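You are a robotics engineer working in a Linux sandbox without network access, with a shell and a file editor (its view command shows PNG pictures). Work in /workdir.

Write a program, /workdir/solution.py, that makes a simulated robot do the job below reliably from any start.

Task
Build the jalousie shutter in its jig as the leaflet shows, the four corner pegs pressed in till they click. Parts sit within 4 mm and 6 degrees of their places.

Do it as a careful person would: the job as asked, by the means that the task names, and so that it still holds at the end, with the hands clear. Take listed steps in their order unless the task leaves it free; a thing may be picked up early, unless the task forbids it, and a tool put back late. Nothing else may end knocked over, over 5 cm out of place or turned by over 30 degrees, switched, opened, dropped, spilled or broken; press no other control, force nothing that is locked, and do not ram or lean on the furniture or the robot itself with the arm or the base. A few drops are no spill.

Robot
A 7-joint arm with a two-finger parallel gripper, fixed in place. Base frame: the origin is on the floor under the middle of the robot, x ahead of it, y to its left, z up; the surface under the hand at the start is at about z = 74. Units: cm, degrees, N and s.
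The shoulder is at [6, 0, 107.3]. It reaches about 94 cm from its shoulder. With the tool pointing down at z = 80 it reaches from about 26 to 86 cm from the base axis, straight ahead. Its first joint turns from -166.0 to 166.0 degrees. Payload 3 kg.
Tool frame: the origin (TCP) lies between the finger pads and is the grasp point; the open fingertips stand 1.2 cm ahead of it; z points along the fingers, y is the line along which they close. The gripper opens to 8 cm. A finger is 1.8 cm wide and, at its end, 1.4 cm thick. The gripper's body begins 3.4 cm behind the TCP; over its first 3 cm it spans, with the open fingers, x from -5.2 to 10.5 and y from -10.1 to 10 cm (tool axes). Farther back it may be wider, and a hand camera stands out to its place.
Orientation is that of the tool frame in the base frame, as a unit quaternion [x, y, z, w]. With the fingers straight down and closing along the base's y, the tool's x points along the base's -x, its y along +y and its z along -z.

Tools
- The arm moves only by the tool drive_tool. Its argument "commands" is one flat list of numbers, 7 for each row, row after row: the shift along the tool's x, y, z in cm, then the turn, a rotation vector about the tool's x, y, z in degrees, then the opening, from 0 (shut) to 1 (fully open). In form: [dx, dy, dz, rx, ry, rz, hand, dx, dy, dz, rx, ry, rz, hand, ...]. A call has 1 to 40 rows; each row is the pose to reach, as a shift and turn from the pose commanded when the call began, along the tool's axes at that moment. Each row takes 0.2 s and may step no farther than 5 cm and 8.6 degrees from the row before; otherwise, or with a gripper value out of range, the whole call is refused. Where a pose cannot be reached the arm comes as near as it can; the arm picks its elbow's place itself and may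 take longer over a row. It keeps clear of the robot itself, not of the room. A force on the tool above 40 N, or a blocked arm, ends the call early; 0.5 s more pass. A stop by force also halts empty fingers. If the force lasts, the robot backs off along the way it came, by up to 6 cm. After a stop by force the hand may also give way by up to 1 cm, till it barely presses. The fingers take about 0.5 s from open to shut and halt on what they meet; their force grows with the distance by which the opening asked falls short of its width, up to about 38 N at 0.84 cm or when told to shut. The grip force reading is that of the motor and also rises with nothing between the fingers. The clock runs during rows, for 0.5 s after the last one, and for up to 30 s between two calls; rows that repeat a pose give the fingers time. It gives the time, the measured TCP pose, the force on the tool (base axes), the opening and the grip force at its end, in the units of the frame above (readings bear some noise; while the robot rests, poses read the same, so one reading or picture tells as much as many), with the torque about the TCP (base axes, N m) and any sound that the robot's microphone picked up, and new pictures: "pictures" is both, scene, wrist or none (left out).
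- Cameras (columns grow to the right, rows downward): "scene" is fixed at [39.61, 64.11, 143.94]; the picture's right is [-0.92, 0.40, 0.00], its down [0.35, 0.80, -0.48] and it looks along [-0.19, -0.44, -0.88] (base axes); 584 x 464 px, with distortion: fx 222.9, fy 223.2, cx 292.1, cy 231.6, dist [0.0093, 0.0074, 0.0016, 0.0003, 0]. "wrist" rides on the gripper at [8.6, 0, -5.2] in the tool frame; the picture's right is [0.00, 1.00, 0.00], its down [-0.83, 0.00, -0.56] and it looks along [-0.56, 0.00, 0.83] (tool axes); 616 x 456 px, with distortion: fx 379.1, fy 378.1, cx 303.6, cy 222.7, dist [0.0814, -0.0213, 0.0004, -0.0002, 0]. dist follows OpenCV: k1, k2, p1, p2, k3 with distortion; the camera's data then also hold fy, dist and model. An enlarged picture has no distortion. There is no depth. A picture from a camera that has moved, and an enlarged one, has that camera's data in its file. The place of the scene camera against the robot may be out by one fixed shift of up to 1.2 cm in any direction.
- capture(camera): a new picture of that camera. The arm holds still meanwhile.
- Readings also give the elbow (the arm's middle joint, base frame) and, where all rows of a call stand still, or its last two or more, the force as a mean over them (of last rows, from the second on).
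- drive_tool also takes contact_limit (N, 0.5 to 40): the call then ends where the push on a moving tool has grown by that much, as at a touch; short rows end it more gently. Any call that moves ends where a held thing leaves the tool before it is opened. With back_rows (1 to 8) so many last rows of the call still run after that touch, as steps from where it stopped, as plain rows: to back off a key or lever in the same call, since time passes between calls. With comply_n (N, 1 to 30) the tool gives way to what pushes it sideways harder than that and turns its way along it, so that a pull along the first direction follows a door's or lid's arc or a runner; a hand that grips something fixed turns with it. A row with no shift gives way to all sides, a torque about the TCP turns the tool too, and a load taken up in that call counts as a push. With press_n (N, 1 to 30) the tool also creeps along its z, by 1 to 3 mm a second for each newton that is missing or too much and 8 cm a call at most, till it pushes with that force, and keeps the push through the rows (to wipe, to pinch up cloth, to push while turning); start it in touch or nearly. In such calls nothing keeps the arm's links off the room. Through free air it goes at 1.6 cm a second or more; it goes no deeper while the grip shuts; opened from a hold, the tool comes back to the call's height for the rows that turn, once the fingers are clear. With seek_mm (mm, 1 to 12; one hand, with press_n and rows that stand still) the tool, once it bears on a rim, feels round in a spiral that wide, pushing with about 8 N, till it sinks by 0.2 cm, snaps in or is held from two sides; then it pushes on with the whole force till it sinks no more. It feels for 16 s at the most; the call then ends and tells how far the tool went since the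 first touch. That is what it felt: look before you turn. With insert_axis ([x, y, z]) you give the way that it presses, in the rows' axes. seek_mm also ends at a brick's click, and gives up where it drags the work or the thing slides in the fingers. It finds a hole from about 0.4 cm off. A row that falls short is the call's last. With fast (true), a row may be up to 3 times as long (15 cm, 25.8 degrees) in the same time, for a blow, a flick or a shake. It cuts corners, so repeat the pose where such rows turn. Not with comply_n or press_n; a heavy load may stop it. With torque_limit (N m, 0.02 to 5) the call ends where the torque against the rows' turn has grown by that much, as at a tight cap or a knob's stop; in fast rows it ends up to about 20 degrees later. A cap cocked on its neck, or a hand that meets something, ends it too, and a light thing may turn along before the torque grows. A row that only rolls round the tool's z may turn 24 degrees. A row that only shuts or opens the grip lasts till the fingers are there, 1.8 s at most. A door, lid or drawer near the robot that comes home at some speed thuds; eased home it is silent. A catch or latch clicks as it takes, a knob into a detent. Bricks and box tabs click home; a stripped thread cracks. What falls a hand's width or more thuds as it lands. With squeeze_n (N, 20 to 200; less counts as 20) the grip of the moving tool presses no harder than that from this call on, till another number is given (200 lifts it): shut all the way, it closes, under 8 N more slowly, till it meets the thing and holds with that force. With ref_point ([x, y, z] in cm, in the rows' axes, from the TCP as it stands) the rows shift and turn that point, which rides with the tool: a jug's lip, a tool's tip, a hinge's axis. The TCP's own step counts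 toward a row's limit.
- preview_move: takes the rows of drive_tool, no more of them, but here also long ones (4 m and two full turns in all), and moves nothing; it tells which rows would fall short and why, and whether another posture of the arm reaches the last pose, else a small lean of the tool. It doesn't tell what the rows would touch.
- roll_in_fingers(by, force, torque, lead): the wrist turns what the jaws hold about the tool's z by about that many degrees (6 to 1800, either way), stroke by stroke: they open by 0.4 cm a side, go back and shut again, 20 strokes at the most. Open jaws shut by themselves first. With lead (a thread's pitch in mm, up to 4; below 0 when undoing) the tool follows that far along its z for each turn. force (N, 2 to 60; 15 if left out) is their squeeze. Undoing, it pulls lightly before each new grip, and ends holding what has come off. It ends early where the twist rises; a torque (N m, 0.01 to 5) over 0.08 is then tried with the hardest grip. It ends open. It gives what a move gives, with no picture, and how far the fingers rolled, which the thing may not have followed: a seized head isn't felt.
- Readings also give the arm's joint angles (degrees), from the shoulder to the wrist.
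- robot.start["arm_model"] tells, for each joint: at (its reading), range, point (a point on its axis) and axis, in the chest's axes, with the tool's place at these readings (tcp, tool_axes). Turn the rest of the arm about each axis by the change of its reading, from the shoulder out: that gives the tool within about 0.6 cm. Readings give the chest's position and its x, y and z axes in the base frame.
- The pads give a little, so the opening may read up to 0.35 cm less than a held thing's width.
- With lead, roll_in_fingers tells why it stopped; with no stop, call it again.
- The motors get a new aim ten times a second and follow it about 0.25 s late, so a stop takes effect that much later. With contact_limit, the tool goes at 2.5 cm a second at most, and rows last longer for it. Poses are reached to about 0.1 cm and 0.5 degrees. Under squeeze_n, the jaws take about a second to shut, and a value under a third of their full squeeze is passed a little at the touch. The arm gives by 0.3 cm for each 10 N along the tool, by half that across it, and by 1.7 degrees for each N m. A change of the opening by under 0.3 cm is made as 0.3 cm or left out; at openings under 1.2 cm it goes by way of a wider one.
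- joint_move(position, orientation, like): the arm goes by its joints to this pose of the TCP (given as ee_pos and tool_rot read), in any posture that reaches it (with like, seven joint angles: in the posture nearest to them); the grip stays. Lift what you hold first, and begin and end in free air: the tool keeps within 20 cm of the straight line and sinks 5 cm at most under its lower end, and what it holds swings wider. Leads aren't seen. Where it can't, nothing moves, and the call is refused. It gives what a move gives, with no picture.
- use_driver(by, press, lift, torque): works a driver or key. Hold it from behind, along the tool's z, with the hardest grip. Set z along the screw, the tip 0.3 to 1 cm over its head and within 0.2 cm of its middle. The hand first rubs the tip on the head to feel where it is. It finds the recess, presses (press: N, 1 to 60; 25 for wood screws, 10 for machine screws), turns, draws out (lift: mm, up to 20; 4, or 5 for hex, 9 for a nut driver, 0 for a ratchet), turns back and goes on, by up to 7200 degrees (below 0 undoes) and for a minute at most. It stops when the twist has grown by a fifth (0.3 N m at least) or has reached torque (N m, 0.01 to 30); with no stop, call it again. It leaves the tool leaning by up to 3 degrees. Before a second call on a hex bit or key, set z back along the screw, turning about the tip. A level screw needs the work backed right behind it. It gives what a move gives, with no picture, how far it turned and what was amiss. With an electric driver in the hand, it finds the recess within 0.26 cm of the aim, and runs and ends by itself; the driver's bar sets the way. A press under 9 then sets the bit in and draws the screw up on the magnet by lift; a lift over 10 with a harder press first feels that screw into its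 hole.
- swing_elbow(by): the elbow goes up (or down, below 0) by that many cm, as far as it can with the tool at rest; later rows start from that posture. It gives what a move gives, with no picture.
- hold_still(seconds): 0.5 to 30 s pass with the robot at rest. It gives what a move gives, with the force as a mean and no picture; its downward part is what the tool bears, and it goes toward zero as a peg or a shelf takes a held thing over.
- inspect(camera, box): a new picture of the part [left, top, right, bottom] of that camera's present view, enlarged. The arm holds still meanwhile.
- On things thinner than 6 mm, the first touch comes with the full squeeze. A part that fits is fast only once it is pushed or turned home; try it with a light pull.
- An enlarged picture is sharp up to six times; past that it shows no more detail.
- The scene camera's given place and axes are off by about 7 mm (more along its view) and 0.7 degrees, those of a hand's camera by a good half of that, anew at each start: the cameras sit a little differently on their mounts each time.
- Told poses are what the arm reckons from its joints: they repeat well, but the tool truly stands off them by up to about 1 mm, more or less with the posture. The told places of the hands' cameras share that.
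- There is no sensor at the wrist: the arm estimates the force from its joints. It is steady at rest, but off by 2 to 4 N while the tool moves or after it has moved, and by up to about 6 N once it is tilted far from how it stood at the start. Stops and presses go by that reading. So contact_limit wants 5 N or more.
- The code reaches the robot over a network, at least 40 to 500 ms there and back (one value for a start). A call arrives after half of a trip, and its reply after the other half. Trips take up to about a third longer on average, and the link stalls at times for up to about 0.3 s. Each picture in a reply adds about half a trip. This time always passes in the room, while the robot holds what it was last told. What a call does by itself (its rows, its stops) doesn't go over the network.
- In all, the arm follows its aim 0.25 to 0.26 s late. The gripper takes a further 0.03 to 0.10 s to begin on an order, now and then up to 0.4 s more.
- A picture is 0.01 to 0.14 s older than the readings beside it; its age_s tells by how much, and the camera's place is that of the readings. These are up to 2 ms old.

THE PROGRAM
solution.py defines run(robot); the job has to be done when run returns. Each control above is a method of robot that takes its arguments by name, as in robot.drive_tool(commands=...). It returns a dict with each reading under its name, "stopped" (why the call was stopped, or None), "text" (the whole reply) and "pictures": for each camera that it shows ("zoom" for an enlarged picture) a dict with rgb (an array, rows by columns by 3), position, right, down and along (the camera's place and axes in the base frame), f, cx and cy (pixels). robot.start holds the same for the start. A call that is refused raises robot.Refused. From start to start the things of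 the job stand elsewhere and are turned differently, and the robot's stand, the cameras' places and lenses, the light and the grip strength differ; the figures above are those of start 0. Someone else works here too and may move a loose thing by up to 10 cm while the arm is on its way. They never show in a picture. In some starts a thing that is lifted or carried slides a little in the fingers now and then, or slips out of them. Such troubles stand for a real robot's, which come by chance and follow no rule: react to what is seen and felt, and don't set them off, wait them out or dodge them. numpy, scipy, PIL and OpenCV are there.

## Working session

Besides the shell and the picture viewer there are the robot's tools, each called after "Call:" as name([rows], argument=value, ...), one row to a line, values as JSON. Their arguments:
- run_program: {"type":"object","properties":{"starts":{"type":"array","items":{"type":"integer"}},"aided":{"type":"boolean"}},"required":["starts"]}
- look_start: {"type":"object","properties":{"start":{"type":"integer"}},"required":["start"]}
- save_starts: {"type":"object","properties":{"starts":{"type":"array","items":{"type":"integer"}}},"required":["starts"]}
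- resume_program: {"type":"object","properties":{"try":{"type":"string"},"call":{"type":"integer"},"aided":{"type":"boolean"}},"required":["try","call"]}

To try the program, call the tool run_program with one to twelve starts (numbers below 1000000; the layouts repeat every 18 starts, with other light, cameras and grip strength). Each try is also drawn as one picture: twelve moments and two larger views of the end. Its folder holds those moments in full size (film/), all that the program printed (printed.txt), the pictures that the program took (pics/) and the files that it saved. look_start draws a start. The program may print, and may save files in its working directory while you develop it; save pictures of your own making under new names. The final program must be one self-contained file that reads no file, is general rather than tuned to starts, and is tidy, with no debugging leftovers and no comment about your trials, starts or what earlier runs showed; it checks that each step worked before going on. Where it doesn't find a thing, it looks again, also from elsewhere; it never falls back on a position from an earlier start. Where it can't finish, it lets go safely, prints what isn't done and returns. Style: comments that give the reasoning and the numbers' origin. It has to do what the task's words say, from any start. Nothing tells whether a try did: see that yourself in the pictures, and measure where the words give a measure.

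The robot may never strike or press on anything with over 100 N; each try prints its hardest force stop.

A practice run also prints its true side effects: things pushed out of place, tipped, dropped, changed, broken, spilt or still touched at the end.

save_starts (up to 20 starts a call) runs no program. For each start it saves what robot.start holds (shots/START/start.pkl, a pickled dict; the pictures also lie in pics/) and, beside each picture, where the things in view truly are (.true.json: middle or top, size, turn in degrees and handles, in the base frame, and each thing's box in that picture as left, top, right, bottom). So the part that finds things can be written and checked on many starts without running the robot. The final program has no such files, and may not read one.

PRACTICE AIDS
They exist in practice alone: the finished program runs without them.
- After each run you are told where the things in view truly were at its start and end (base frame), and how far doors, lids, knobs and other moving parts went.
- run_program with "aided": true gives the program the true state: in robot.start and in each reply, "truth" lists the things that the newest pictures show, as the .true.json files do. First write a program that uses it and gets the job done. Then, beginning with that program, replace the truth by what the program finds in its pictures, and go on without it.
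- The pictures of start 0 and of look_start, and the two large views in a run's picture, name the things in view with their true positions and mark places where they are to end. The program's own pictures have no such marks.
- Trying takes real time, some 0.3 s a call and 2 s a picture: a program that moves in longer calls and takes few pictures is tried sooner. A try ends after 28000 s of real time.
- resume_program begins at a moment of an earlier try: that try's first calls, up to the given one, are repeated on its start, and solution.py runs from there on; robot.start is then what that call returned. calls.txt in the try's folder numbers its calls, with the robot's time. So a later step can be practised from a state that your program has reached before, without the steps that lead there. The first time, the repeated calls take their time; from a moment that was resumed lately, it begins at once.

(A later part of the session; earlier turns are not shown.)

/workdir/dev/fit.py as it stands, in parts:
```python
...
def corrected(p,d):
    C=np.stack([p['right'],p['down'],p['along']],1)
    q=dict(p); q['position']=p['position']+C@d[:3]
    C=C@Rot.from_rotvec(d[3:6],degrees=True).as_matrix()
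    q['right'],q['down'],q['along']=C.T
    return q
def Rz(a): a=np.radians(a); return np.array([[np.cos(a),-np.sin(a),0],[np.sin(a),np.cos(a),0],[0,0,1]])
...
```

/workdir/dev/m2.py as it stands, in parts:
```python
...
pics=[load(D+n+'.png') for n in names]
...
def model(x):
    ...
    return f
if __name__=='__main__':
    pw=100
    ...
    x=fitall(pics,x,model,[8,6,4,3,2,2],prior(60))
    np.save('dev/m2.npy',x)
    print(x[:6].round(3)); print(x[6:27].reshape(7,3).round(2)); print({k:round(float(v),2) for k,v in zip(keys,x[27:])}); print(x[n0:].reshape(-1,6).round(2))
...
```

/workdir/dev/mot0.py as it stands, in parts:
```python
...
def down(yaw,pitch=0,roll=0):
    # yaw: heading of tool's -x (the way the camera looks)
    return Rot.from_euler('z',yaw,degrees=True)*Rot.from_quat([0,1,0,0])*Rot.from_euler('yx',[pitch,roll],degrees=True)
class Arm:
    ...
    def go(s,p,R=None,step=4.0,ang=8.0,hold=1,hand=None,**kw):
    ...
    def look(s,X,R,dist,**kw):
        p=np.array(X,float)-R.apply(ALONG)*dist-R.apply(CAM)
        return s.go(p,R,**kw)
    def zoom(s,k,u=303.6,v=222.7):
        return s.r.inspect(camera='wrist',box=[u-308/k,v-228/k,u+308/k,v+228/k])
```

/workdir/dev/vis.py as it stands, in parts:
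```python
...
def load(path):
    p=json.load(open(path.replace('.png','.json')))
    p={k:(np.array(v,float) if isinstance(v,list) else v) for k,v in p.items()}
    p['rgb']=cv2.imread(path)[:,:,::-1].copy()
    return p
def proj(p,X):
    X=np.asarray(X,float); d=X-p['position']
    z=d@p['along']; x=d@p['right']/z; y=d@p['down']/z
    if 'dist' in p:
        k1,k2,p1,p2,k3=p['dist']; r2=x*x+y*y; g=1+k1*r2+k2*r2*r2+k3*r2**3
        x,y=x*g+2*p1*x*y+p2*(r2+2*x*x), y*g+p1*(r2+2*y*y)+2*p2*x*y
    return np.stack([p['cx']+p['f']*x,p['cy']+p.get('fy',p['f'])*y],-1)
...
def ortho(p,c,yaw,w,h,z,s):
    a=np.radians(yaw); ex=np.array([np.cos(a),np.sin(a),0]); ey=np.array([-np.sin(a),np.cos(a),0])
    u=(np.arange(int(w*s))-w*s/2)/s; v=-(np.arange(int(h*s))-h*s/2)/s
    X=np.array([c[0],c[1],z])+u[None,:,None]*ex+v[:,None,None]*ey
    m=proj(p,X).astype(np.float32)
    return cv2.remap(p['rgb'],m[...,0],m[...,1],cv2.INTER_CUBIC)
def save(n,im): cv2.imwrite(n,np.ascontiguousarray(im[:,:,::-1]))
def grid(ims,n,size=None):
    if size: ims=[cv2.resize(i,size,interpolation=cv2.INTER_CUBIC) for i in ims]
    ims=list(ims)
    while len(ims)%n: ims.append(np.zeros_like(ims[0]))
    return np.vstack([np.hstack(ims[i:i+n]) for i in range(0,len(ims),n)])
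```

View /workdir/v/a.png

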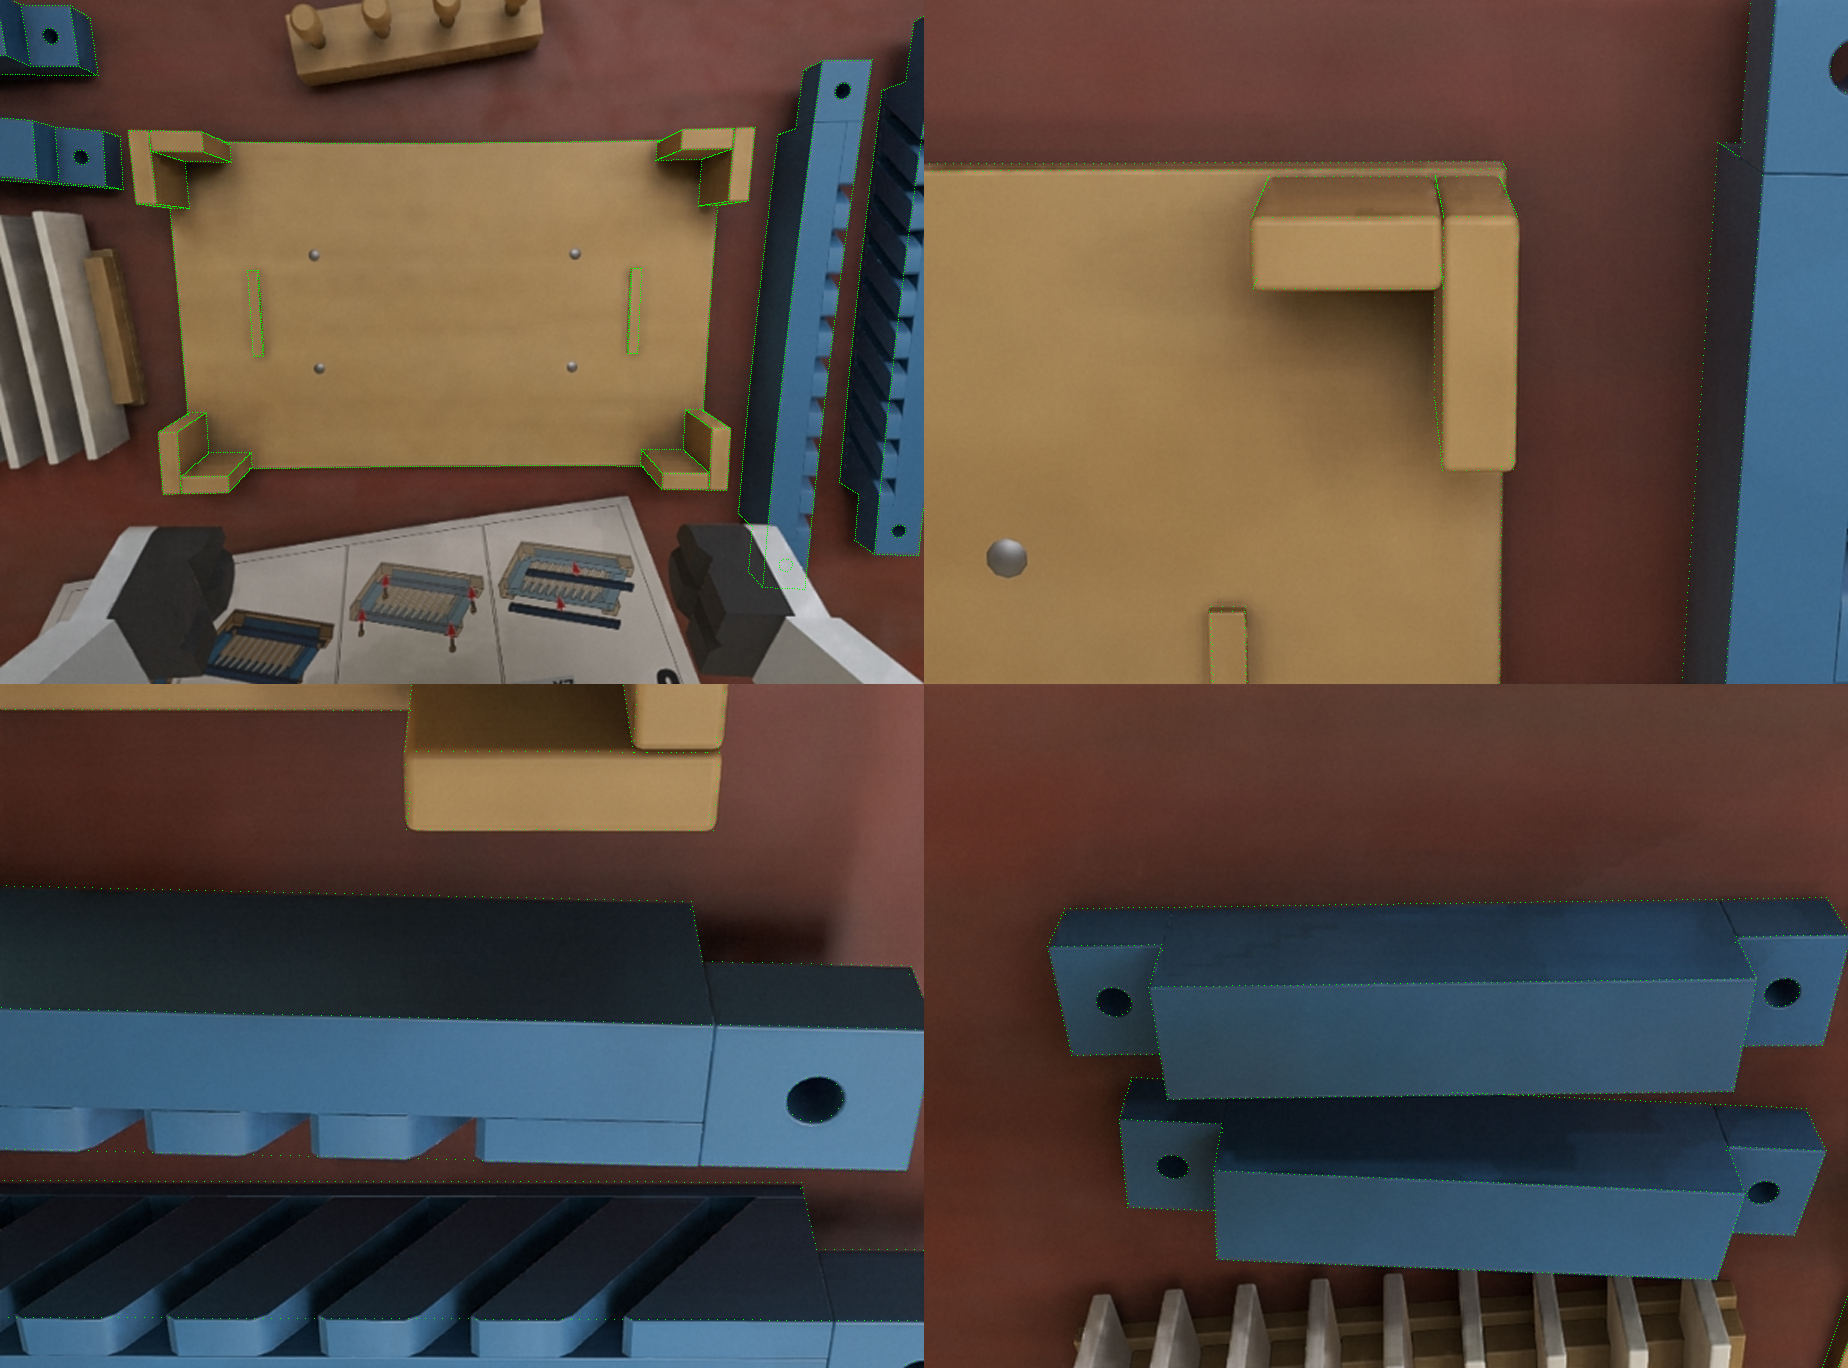

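```bash
cd /workdir; cat > dev/m3.py <<'E'
from m2 import *
x=np.load('dev/m2.npy'); E,B,ds=model(x); ps=x[6:27].reshape(7,3)
def face(i,k,o,eu,ev,ur,vr,s,gam=0.5,step=1):
    q=corrected(pics[i],ds[i]); R=Rz(ps[k][2]); t=np.array([*ps[k][:2],74])
    u=np.arange(ur[0],ur[1],1/s); v=np.arange(vr[1],vr[0],-1/s)
    X=(np.array(o)+u[None,:,None]*np.array(eu)+v[:,None,None]*np.array(ev))@R.T+t
    m=proj(q,X).astype(np.float32); im=cv2.remap(q['rgb'],m[...,0],m[...,1],cv2.INTER_CUBIC)
    im=(255*(im/255.)**gam).astype(np.uint8)
    for a in np.arange(np.ceil(ur[0]),ur[1],step):
        c=int(round((a-ur[0])*s)); im[::4,c]=(255,255,0); cv2.putText(im,'%g'%a,(c+2,14),0,0.5,(255,255,255),1)
    for a in np.arange(np.ceil(vr[0]),vr[1],step):
        c=int(round((vr[1]-a)*s)); 
        if c<len(im): im[c,::4]=(255,255,0); cv2.putText(im,'%g'%a,(2,c-2),0,0.5,(255,255,255),1)
    return im
if __name__=='__main__':
    a=face(6,1,(0,-1.4,0),(1,0,0),(0,0,1),(-14,-1),(-0.5,4.5),120,0.4)
    b=face(6,1,(0,0,3.8),(1,0,0),(0,1,0),(-14,-1),(-1.8,0.2),120,0.8)
    c=face(4,0,(0,0,3.8),(1,0,0),(0,1,0),(-7,6),(-0.2,1.8),120,0.8)
    d=face(3,0,(0,0,3.8),(1,0,0),(0,1,0),(1,14),(-0.2,1.8),120,0.8)
    save('v/a.png',np.vstack([a,b,c,d]))
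E
python3 dev/m3.py
```

```text
(no output)
```

View /workdir/v/a.png

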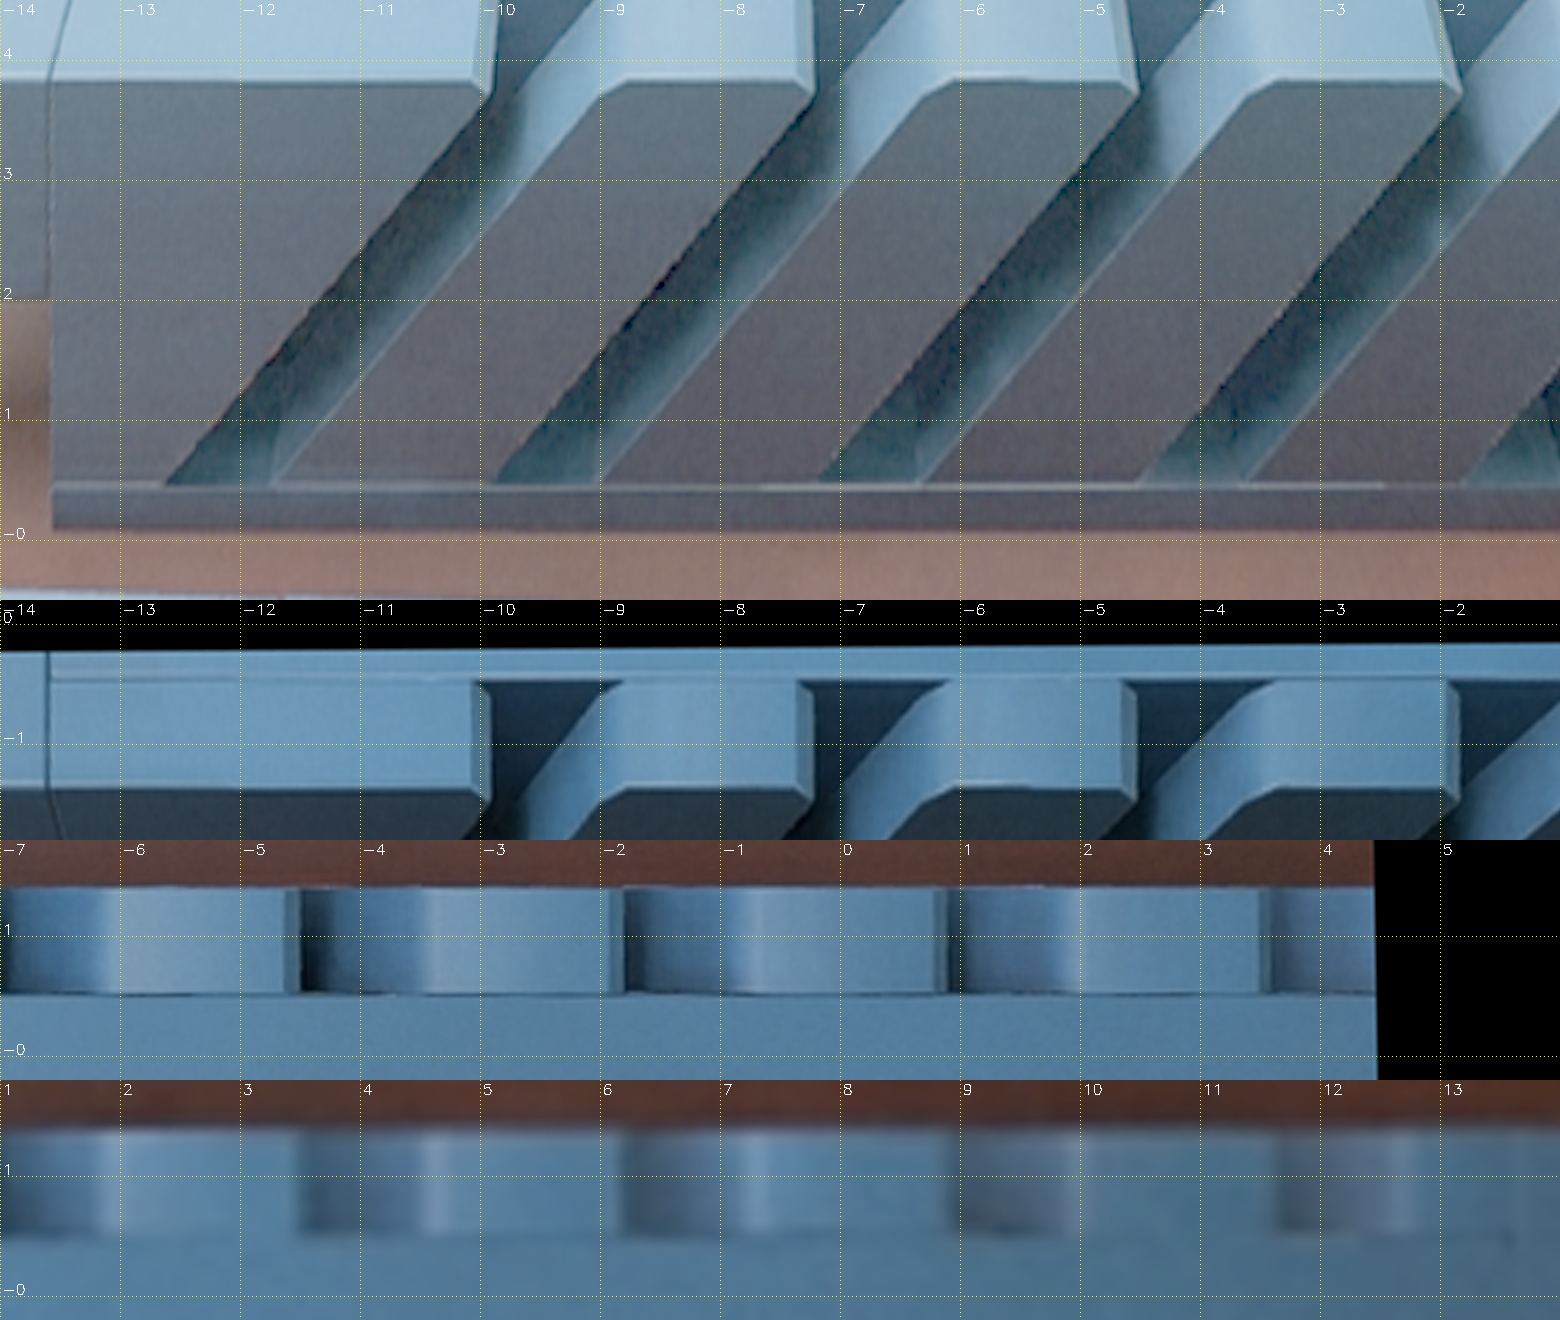

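```bash
cd /workdir
cat dev/mot0.py > solution.py; cat >> solution.py <<'E'
def zoomat(robot,X,half):
    p=robot.start['pictures']['scene']; d=np.array(X)-p['position']; z=d@p['along']
    u=p['cx']+p['f']*(d@p['right'])/z; v=p['cy']+p['f']*(d@p['down'])/z; h=half*p['f']/z
    robot.inspect(camera='scene',box=[u-h,v-h*0.795,u+h,v+h*0.795])
def run(robot):
    a=Arm(robot)
    a.go([45,10,105],down(0))
    a.look([50,8,77],down(0,25),22,pictures='wrist'); a.zoom(2.5)
    a.look([50,8,77],down(0,-15),25,pictures='wrist'); a.zoom(2.5)
    a.look([70,-23,76],down(0,-15),30,pictures='wrist'); a.zoom(2)
    # hand pictures: hand's x toward camera / y toward camera
    P=np.array([50,20,108.]); c=robot.start['pictures']['scene']['position']
    z=(c-P)/np.linalg.norm(c-P)
    a.go(P,down(108,-38),hand=0.2); zoomat(robot,P-8*a.R.apply([0,0,1]),20)
    a.go(P,down(108,-38)*Rot.from_euler('z',90,degrees=True),hand=0.2); zoomat(robot,P-8*a.R.apply([0,0,1]),20)
    a.go(P,down(108,-38)*Rot.from_euler('z',180,degrees=True),hand=0.2); zoomat(robot,P-8*a.R.apply([0,0,1]),20)
    print(a.last['text'])
    a.go([60,0,100],down(0),hand=0.0,hold=4,pictures='wrist')
    print(a.last['text'])
    print(a.r.preview_move(commands=[-40,0,20,0,0,0,1])['text'])
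E
```

```text
(no output)
```

Call:
run_program(starts=[4], aided=true)

```text
start 4: the program ran to its end; ended at 25 s after 15 calls; force stops 0; side effects: none; picture: runs/005_start4/film.png
truly, at the start (base frame, cm): short blue rail middle [50.9, -22.5, 75.9], turned 1.0 degrees; slotted blue stile middle [69.9, 33.4, 75.9], turned -1.0 degrees; dark blue cover strip middle [64.0, 45.7, 74.5], turned -2.0 degrees; short blue rail middle [57.3, -21.6, 75.9], turned -4.0 degrees; slotted blue stile middle [67.3, 40.1, 75.9], turned 0.0 degrees; dark blue cover strip middle [69.9, 56.4, 74.5], turned -16.0 degrees; white slat middle [69.2, -13.5, 76.7], turned -84.0 degrees; white slat middle [69.5, -15.9, 76.7], turned -84.0 degrees; white slat middle [69.7, -18.3, 76.7], turned -84.0 degrees; white slat middle [69.9, -20.7, 76.7], turned -84.0 degrees; white slat middle [70.2, -23.1, 76.7], turned -84.0 degrees; white slat middle [70.4, -25.5, 76.7], turned -84.0 degrees; white slat middle [70.6, -27.9, 76.7], turned -84.0 degrees; white slat middle [70.9, -30.3, 76.7], turned -84.0 degrees; white slat middle [71.1, -32.6, 76.7], turned -84.0 degrees; corner peg middle [49.2, 14.3, 77.3], turned -81.0 degrees
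truly, at the end (base frame, cm): short blue rail middle [50.9, -22.5, 75.9], turned 1.0 degrees; slotted blue stile middle [69.9, 33.4, 75.9], turned -1.0 degrees; dark blue cover strip middle [64.0, 45.7, 74.5], turned -2.0 degrees; short blue rail middle [57.3, -21.6, 75.9], turned -4.0 degrees; slotted blue stile middle [67.3, 40.1, 75.9], turned 0.0 degrees; dark blue cover strip middle [69.9, 56.4, 74.5], turned -16.0 degrees; white slat middle [69.2, -13.5, 76.7], turned -84.0 degrees; white slat middle [69.5, -15.9, 76.7], turned -84.0 degrees; white slat middle [69.7, -18.3, 76.7], turned -84.0 degrees; white slat middle [69.9, -20.7, 76.7], turned -84.0 degrees; white slat middle [70.2, -23.1, 76.7], turned -84.0 degrees; white slat middle [70.4, -25.5, 76.7], turned -84.0 degrees; white slat middle [70.6, -27.9, 76.7], turned -84.0 degrees; white slat middle [70.9, -30.3, 76.7], turned -84.0 degrees; white slat middle [71.1, -32.6, 76.7], turned -84.0 degrees; corner peg middle [49.2, 14.3, 77.3], turned -81.0 degrees
go [ 45.  10. 105.] err [ 0.    0.03 -0.04] [0. 0. 0.] F [-0.4, -1.4, -2.4] None [-5.3, -25.3, 18.9, 146.6, 9.4, 57.9, 6.9] t 2.0
go [52.01  8.   90.36] err [-0.    0.01 -0.05] [ 0.14 -0.18  0.09] F [-0.9, 0.0, -1.9] None [-8.6, 14.6, 17.5, 124.4, -0.4, 66.3, 9.5] t 3.9
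go [40.68  8.   90.48] err [ 0.05  0.02 -0.01] [ 0.03 -0.06 -0.23] F [-0.4, -0.3, -1.3] None [-2.6, -17.7, 20.8, 172.7, 9.6, 9.6, 9.1] t 6.4
go [ 56.88 -23.    92.74] err [-0.02 -0.02 -0.04] [ 0.01 -0.06 -0.11] F [0.1, -1.1, -3.9] None [-15.2, 9.6, -9.0, 134.3, 19.1, 23.5, -40.4] t 9.6
go [ 50.  20. 108.] err [0.06 0.04 0.01] [-0.03  0.28 -0.09] F [0.3, -1.6, -2.0] None [2.4, -8.7, 8.9, 130.2, 42.1, 70.1, -115.7] t 13.6
go [ 50.  20. 108.] err [ 0.06  0.03 -0.04] [0.01 0.22 0.08] F [-1.3, -1.5, -0.7] None [-1.1, -8.7, 12.3, 130.1, 42.6, 70.5, -26.3] t 17.1
go [ 50.  20. 108.] err [ 0.02  0.01 -0.01] [-0.07  0.04 -0.17] F [-2.3, 0.8, -2.1] None [-4.7, -9.1, 15.8, 130.3, 43.0, 70.5, 63.6] t 20.6
time_s: 20.6
ee_pos: [50.02, 20.01, 107.99]
tool_rot: [0.557, 0.764, 0.191, -0.263]
force: [-2.3, 0.8, -2.1]
torque: [0.16, -0.19, -0.13]
opening: 1.63
grip_force: 0.0
joint angles: [-4.7, -9.1, 15.8, 130.3, 43.0, 70.5, 63.6]
elbow: [8.98, 1.99, 139.8]
joints allow a turn about the tool's z of: [50.0, -270.0]
chest position: [-0.0, -0.02, 107.32]
chest axes: [[1.0, 0.0, 0.0], [0.0, 1.0, 0.0], [0.0, 0.0, 1.0]]
go [ 60.   0. 100.] err [ 0.04  0.05 -0.03] [ 0.11  0.23 -0.23] F [-2.9, 0.4, -1.6] None [-9.7, 3.6, 9.8, 125.2, -0.7, 51.5, 0.8] t 24.5
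time_s: 24.5
ee_pos: [60.04, 0.05, 99.97]
tool_rot: [0.002, 1.0, 0.001, -0.002]
force: [-2.9, 0.4, -1.6]
mean force: [-2.65, 0.37, -1.48]
torque: [-0.12, -0.17, 0.0]
opening: 0.0
grip_force: 17.9
joint angles: [-9.7, 3.6, 9.8, 125.2, -0.7, 51.5, 0.8]
elbow: [16.21, -0.3, 138.31]
joints allow a turn about the tool's z of: [110.0, -210.0]
chest position: [-0.0, -0.02, 107.32]
chest axes: [[1.0, 0.0, 0.0], [0.0, 1.0, 0.0], [0.0, 0.0, 1.0]]
would fall short: row 1 (row 1: the arm is stretched; short by 14.9 cm and 0.0 degrees; no clear posture reaches the last pose from here)
```

```bash
cd /workdir; ls runs/005_start4/pics/*.png | xargs -n1 basename | tr '\n' ' '; python3 -c "
import sys; sys.path.insert(0,'dev')
from vis import *
fs=sorted(glob.glob('runs/005_start4/pics/*.png'))
ims=[load(f)['rgb'] for f in fs]
save('v/a.png',grid([ims[i] for i in (3,5,7,8,9,10,11,6,2)],3,(616,470)))
"
```

```text
000_scene.png 000_wrist.png 002_wrist.png 003_zoom.png 004_wrist.png 006_zoom.png 007_wrist.png 008_zoom.png 011_zoom.png 013_zoom.png 016_zoom.png 017_wrist.png 
```

View /workdir/v/a.png

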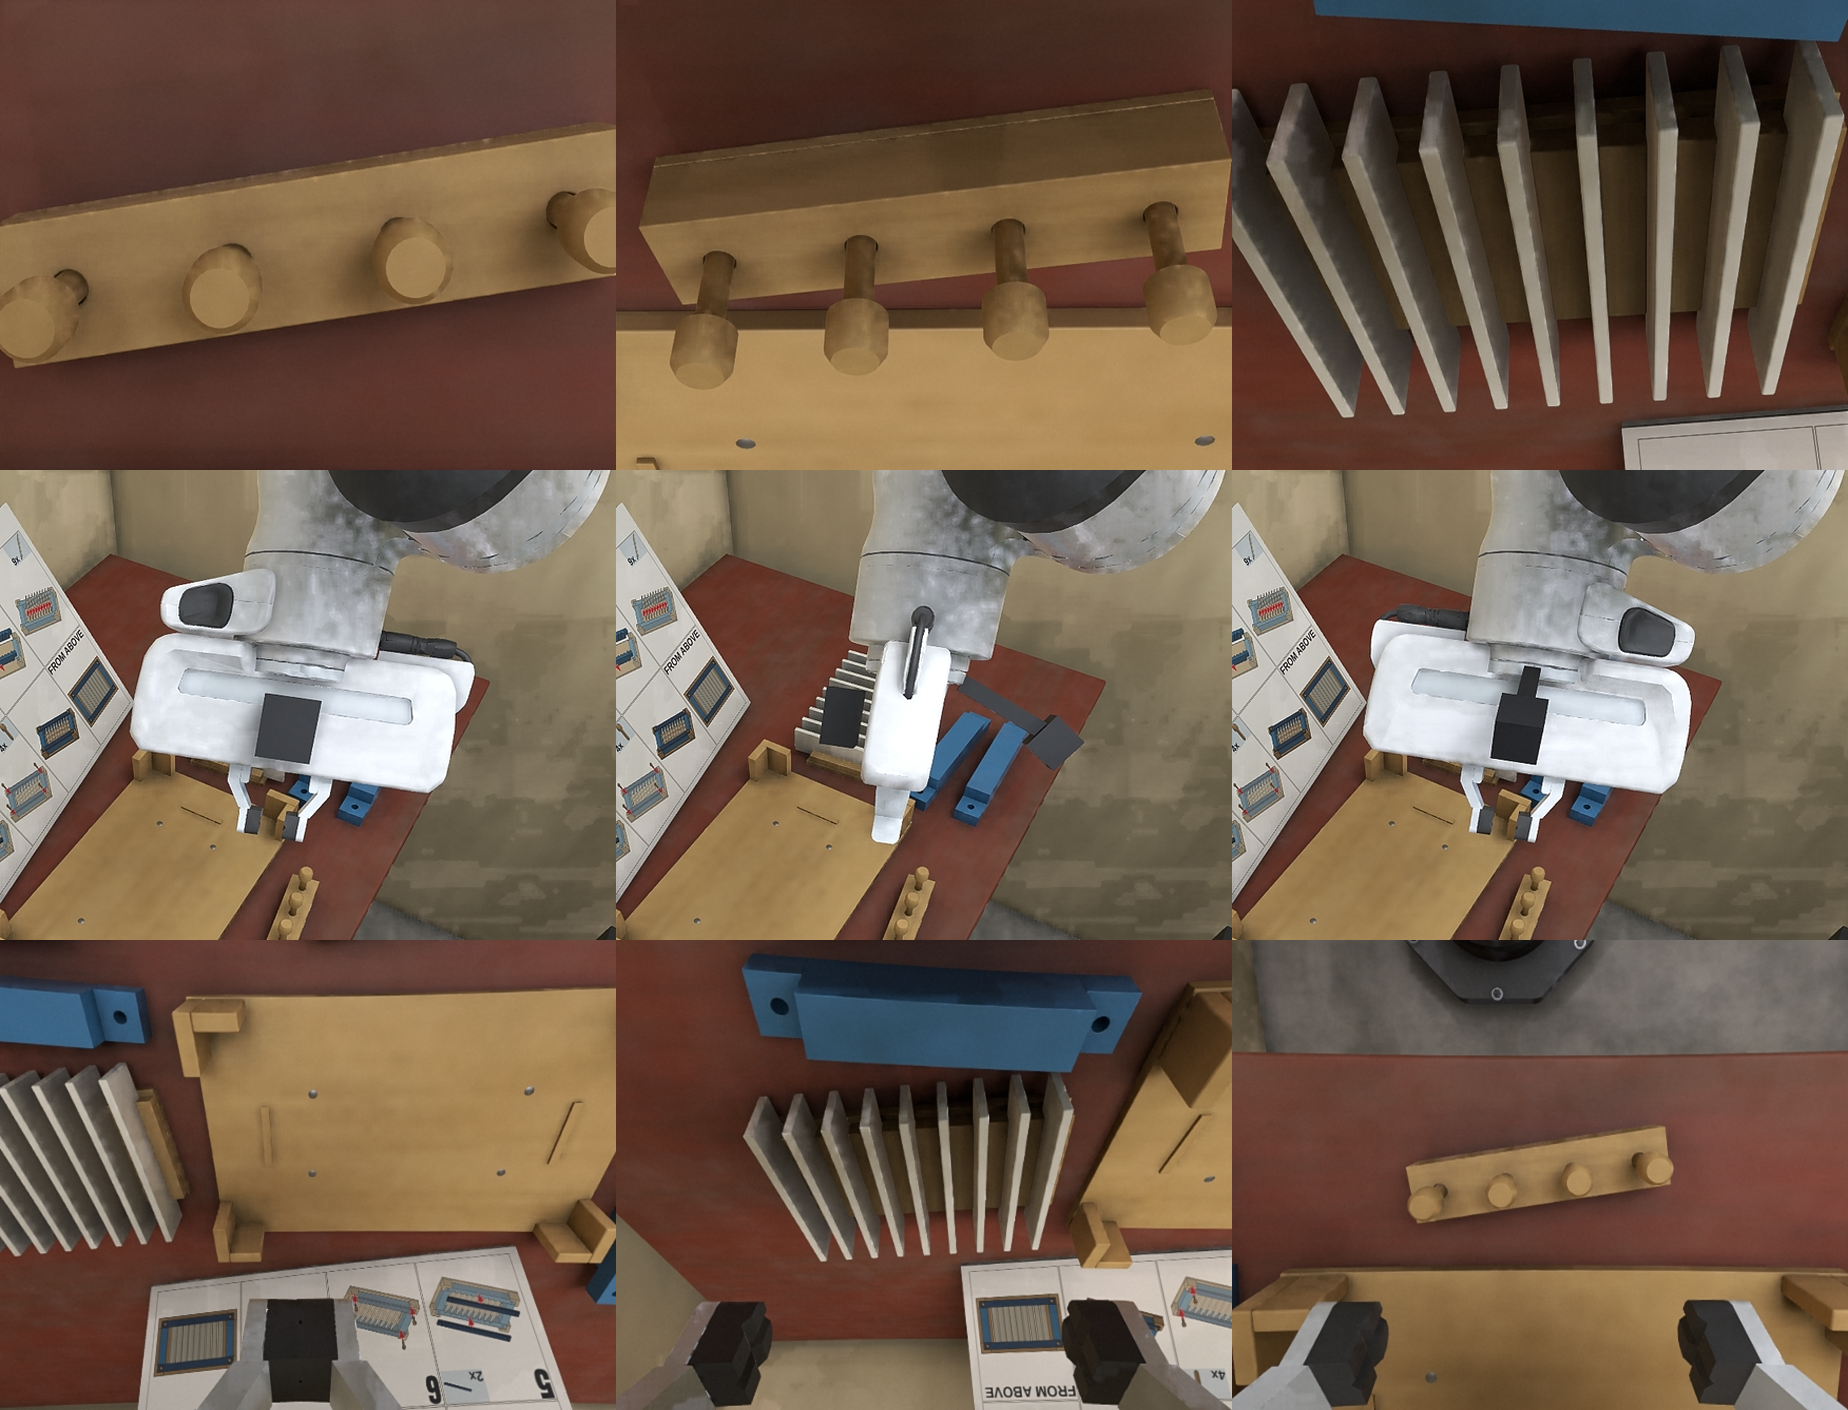

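```bash
cd /workdir; cat > dev/m4.py <<'E'
from fit import *
def plane(q,o,eu,ev,ur,vr,s,gam=1,step=1):
    u=np.arange(ur[0],ur[1],1/s); v=np.arange(vr[1],vr[0],-1/s)
    X=(np.array(o)+u[None,:,None]*np.array(eu)+v[:,None,None]*np.array(ev))
    m=proj(q,X).astype(np.float32); im=cv2.remap(q['rgb'],m[...,0],m[...,1],cv2.INTER_CUBIC)
    im=(255*(im/255.)**gam).astype(np.uint8)
    for a in np.arange(np.ceil(ur[0]),ur[1],step):
        c=int(round((a-ur[0])*s)); im[::4,c]=(255,255,0); cv2.putText(im,'%g'%a,(c+2,14),0,0.4,(0,255,255),1)
    for a in np.arange(np.ceil(vr[0]),vr[1],step):
        c=int(round((vr[1]-a)*s)); 
        if c<len(im): im[c,::4]=(255,255,0); cv2.putText(im,'%g'%a,(2,c-2),0,0.4,(0,255,255),1)
    return im
if __name__=='__main__':
    from mot0 import down
    D='runs/005_start4/pics/'
    P=np.array([50,20,108.])
    R=down(108,-38).as_matrix(); q=load(D+'011_zoom.png')
    a=plane(q,P,R[:,1],-R[:,2],(-12,12),(-2,12),40)
    R=(down(108,-38)*Rot.from_euler('z',90,degrees=True)).as_matrix(); q=load(D+'013_zoom.png')
    b=plane(q,P,R[:,0],-R[:,2],(-8,14),(-2,12),40)
    he=np.load('dev/m2.npy')[:6]
    q=corrected(load(D+'006_zoom.png'),he)
    t=np.radians(-81); e=np.array([np.cos(t),np.sin(t),0])
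    c=plane(q,(49.2,14.3,74),e,(0,0,1),(-2.5,13.5),(-1,7),60,0.8)
    q=corrected(load(D+'003_zoom.png'),he)
    d=plane(q,(49.2,14.3,80.2),e,np.cross((0,0,1),e),(-2.5,12.1666),(-4,4),60,0.8)
    save('v/a.png',np.vstack([np.hstack([a,b]),np.hstack([c,d])[:,:1840]]))
E
python3 dev/m4.py
```

```text
(no output)
```

View /workdir/v/a.png

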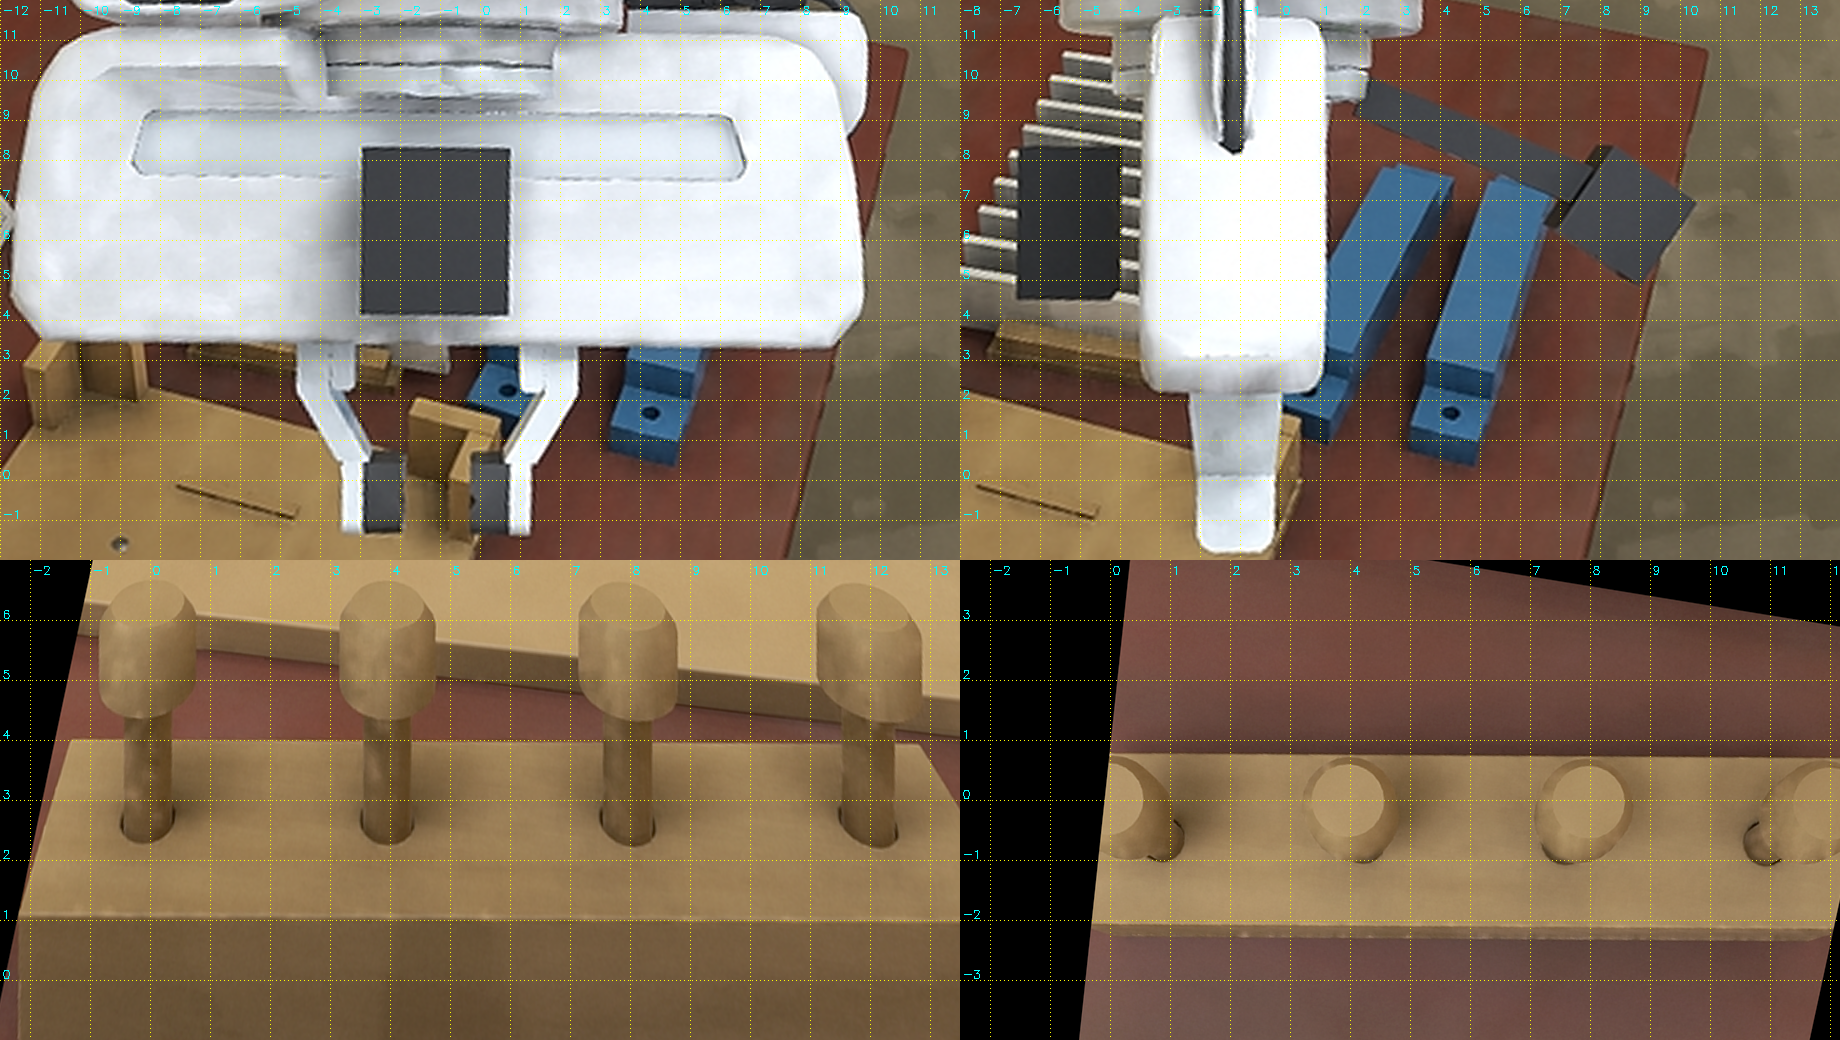

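```bash
cd /workdir
cat > dev/m5.py <<'E'
from fit import *
ims=[]
for i in range(18):
    s=pickle.load(open(f'shots/{i}/start.pkl','rb')); p=s['pictures']['scene']
    im=ortho(p,(45,30),0,130,150,75,3); hsv=cv2.cvtColor(im,cv2.COLOR_RGB2HSV)
    m=((hsv[...,0]>14)&(hsv[...,0]<26)&(hsv[...,1]>105)&(hsv[...,2]>110)).astype(np.uint8)
    m=cv2.morphologyEx(m,cv2.MORPH_OPEN,np.ones((21,21),np.uint8))
    c=max(cv2.findContours(m,cv2.RETR_EXTERNAL,cv2.CHAIN_APPROX_NONE)[0],key=cv2.contourArea)
    M=cv2.moments(c); u,v=M['m10']/M['m00'],M['m01']/M['m00']
    print(i,round(45+u/3-65,1),round(30-(v/3-75),1),round(-np.degrees(0.5*np.arctan2(2*M['mu11'],M['mu20']-M['mu02'])),1),round(M['m00']/9))
    c,yaw=((68,10),-90) if i==4 else ((41,55.15),-45)
    im=ortho(p,c,yaw,120,70,74,5)
    for y in (-20,0,15,20): cv2.line(im,(0,175-5*y),(600,175-5*y),(255,255,0),1)
    for x in (-40,-20,0,20,40): cv2.line(im,(300+5*x,0),(300+5*x,350),(255,255,0),1)
    cv2.putText(im,str(i),(5,25),0,0.9,(0,255,255),2); ims.append(im)
save('v/a.png',grid(ims,3))
E
python3 dev/m5.py
```

```text
0 41.5 55.3 -44.8 732
1 50.4 53.8 -57.5 255
2 42.3 55.4 -44.0 715
3 41.6 53.9 -57.3 613
4 70.0 10.7 84.4 736
5 56.5 51.0 -89.4 56
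6 41.8 56.0 -45.2 704
7 40.6 55.3 -46.0 749
8 42.3 55.0 -43.7 680
9 41.4 54.6 -45.5 742
10 41.9 56.9 -44.7 712
11 41.6 56.1 -44.2 761
12 43.1 53.5 -54.3 515
13 42.2 56.6 -43.6 694
14 43.4 54.4 -51.4 724
15 47.6 54.1 -53.4 347
16 54.1 52.3 -70.9 150
17 42.2 54.4 -44.8 786
```

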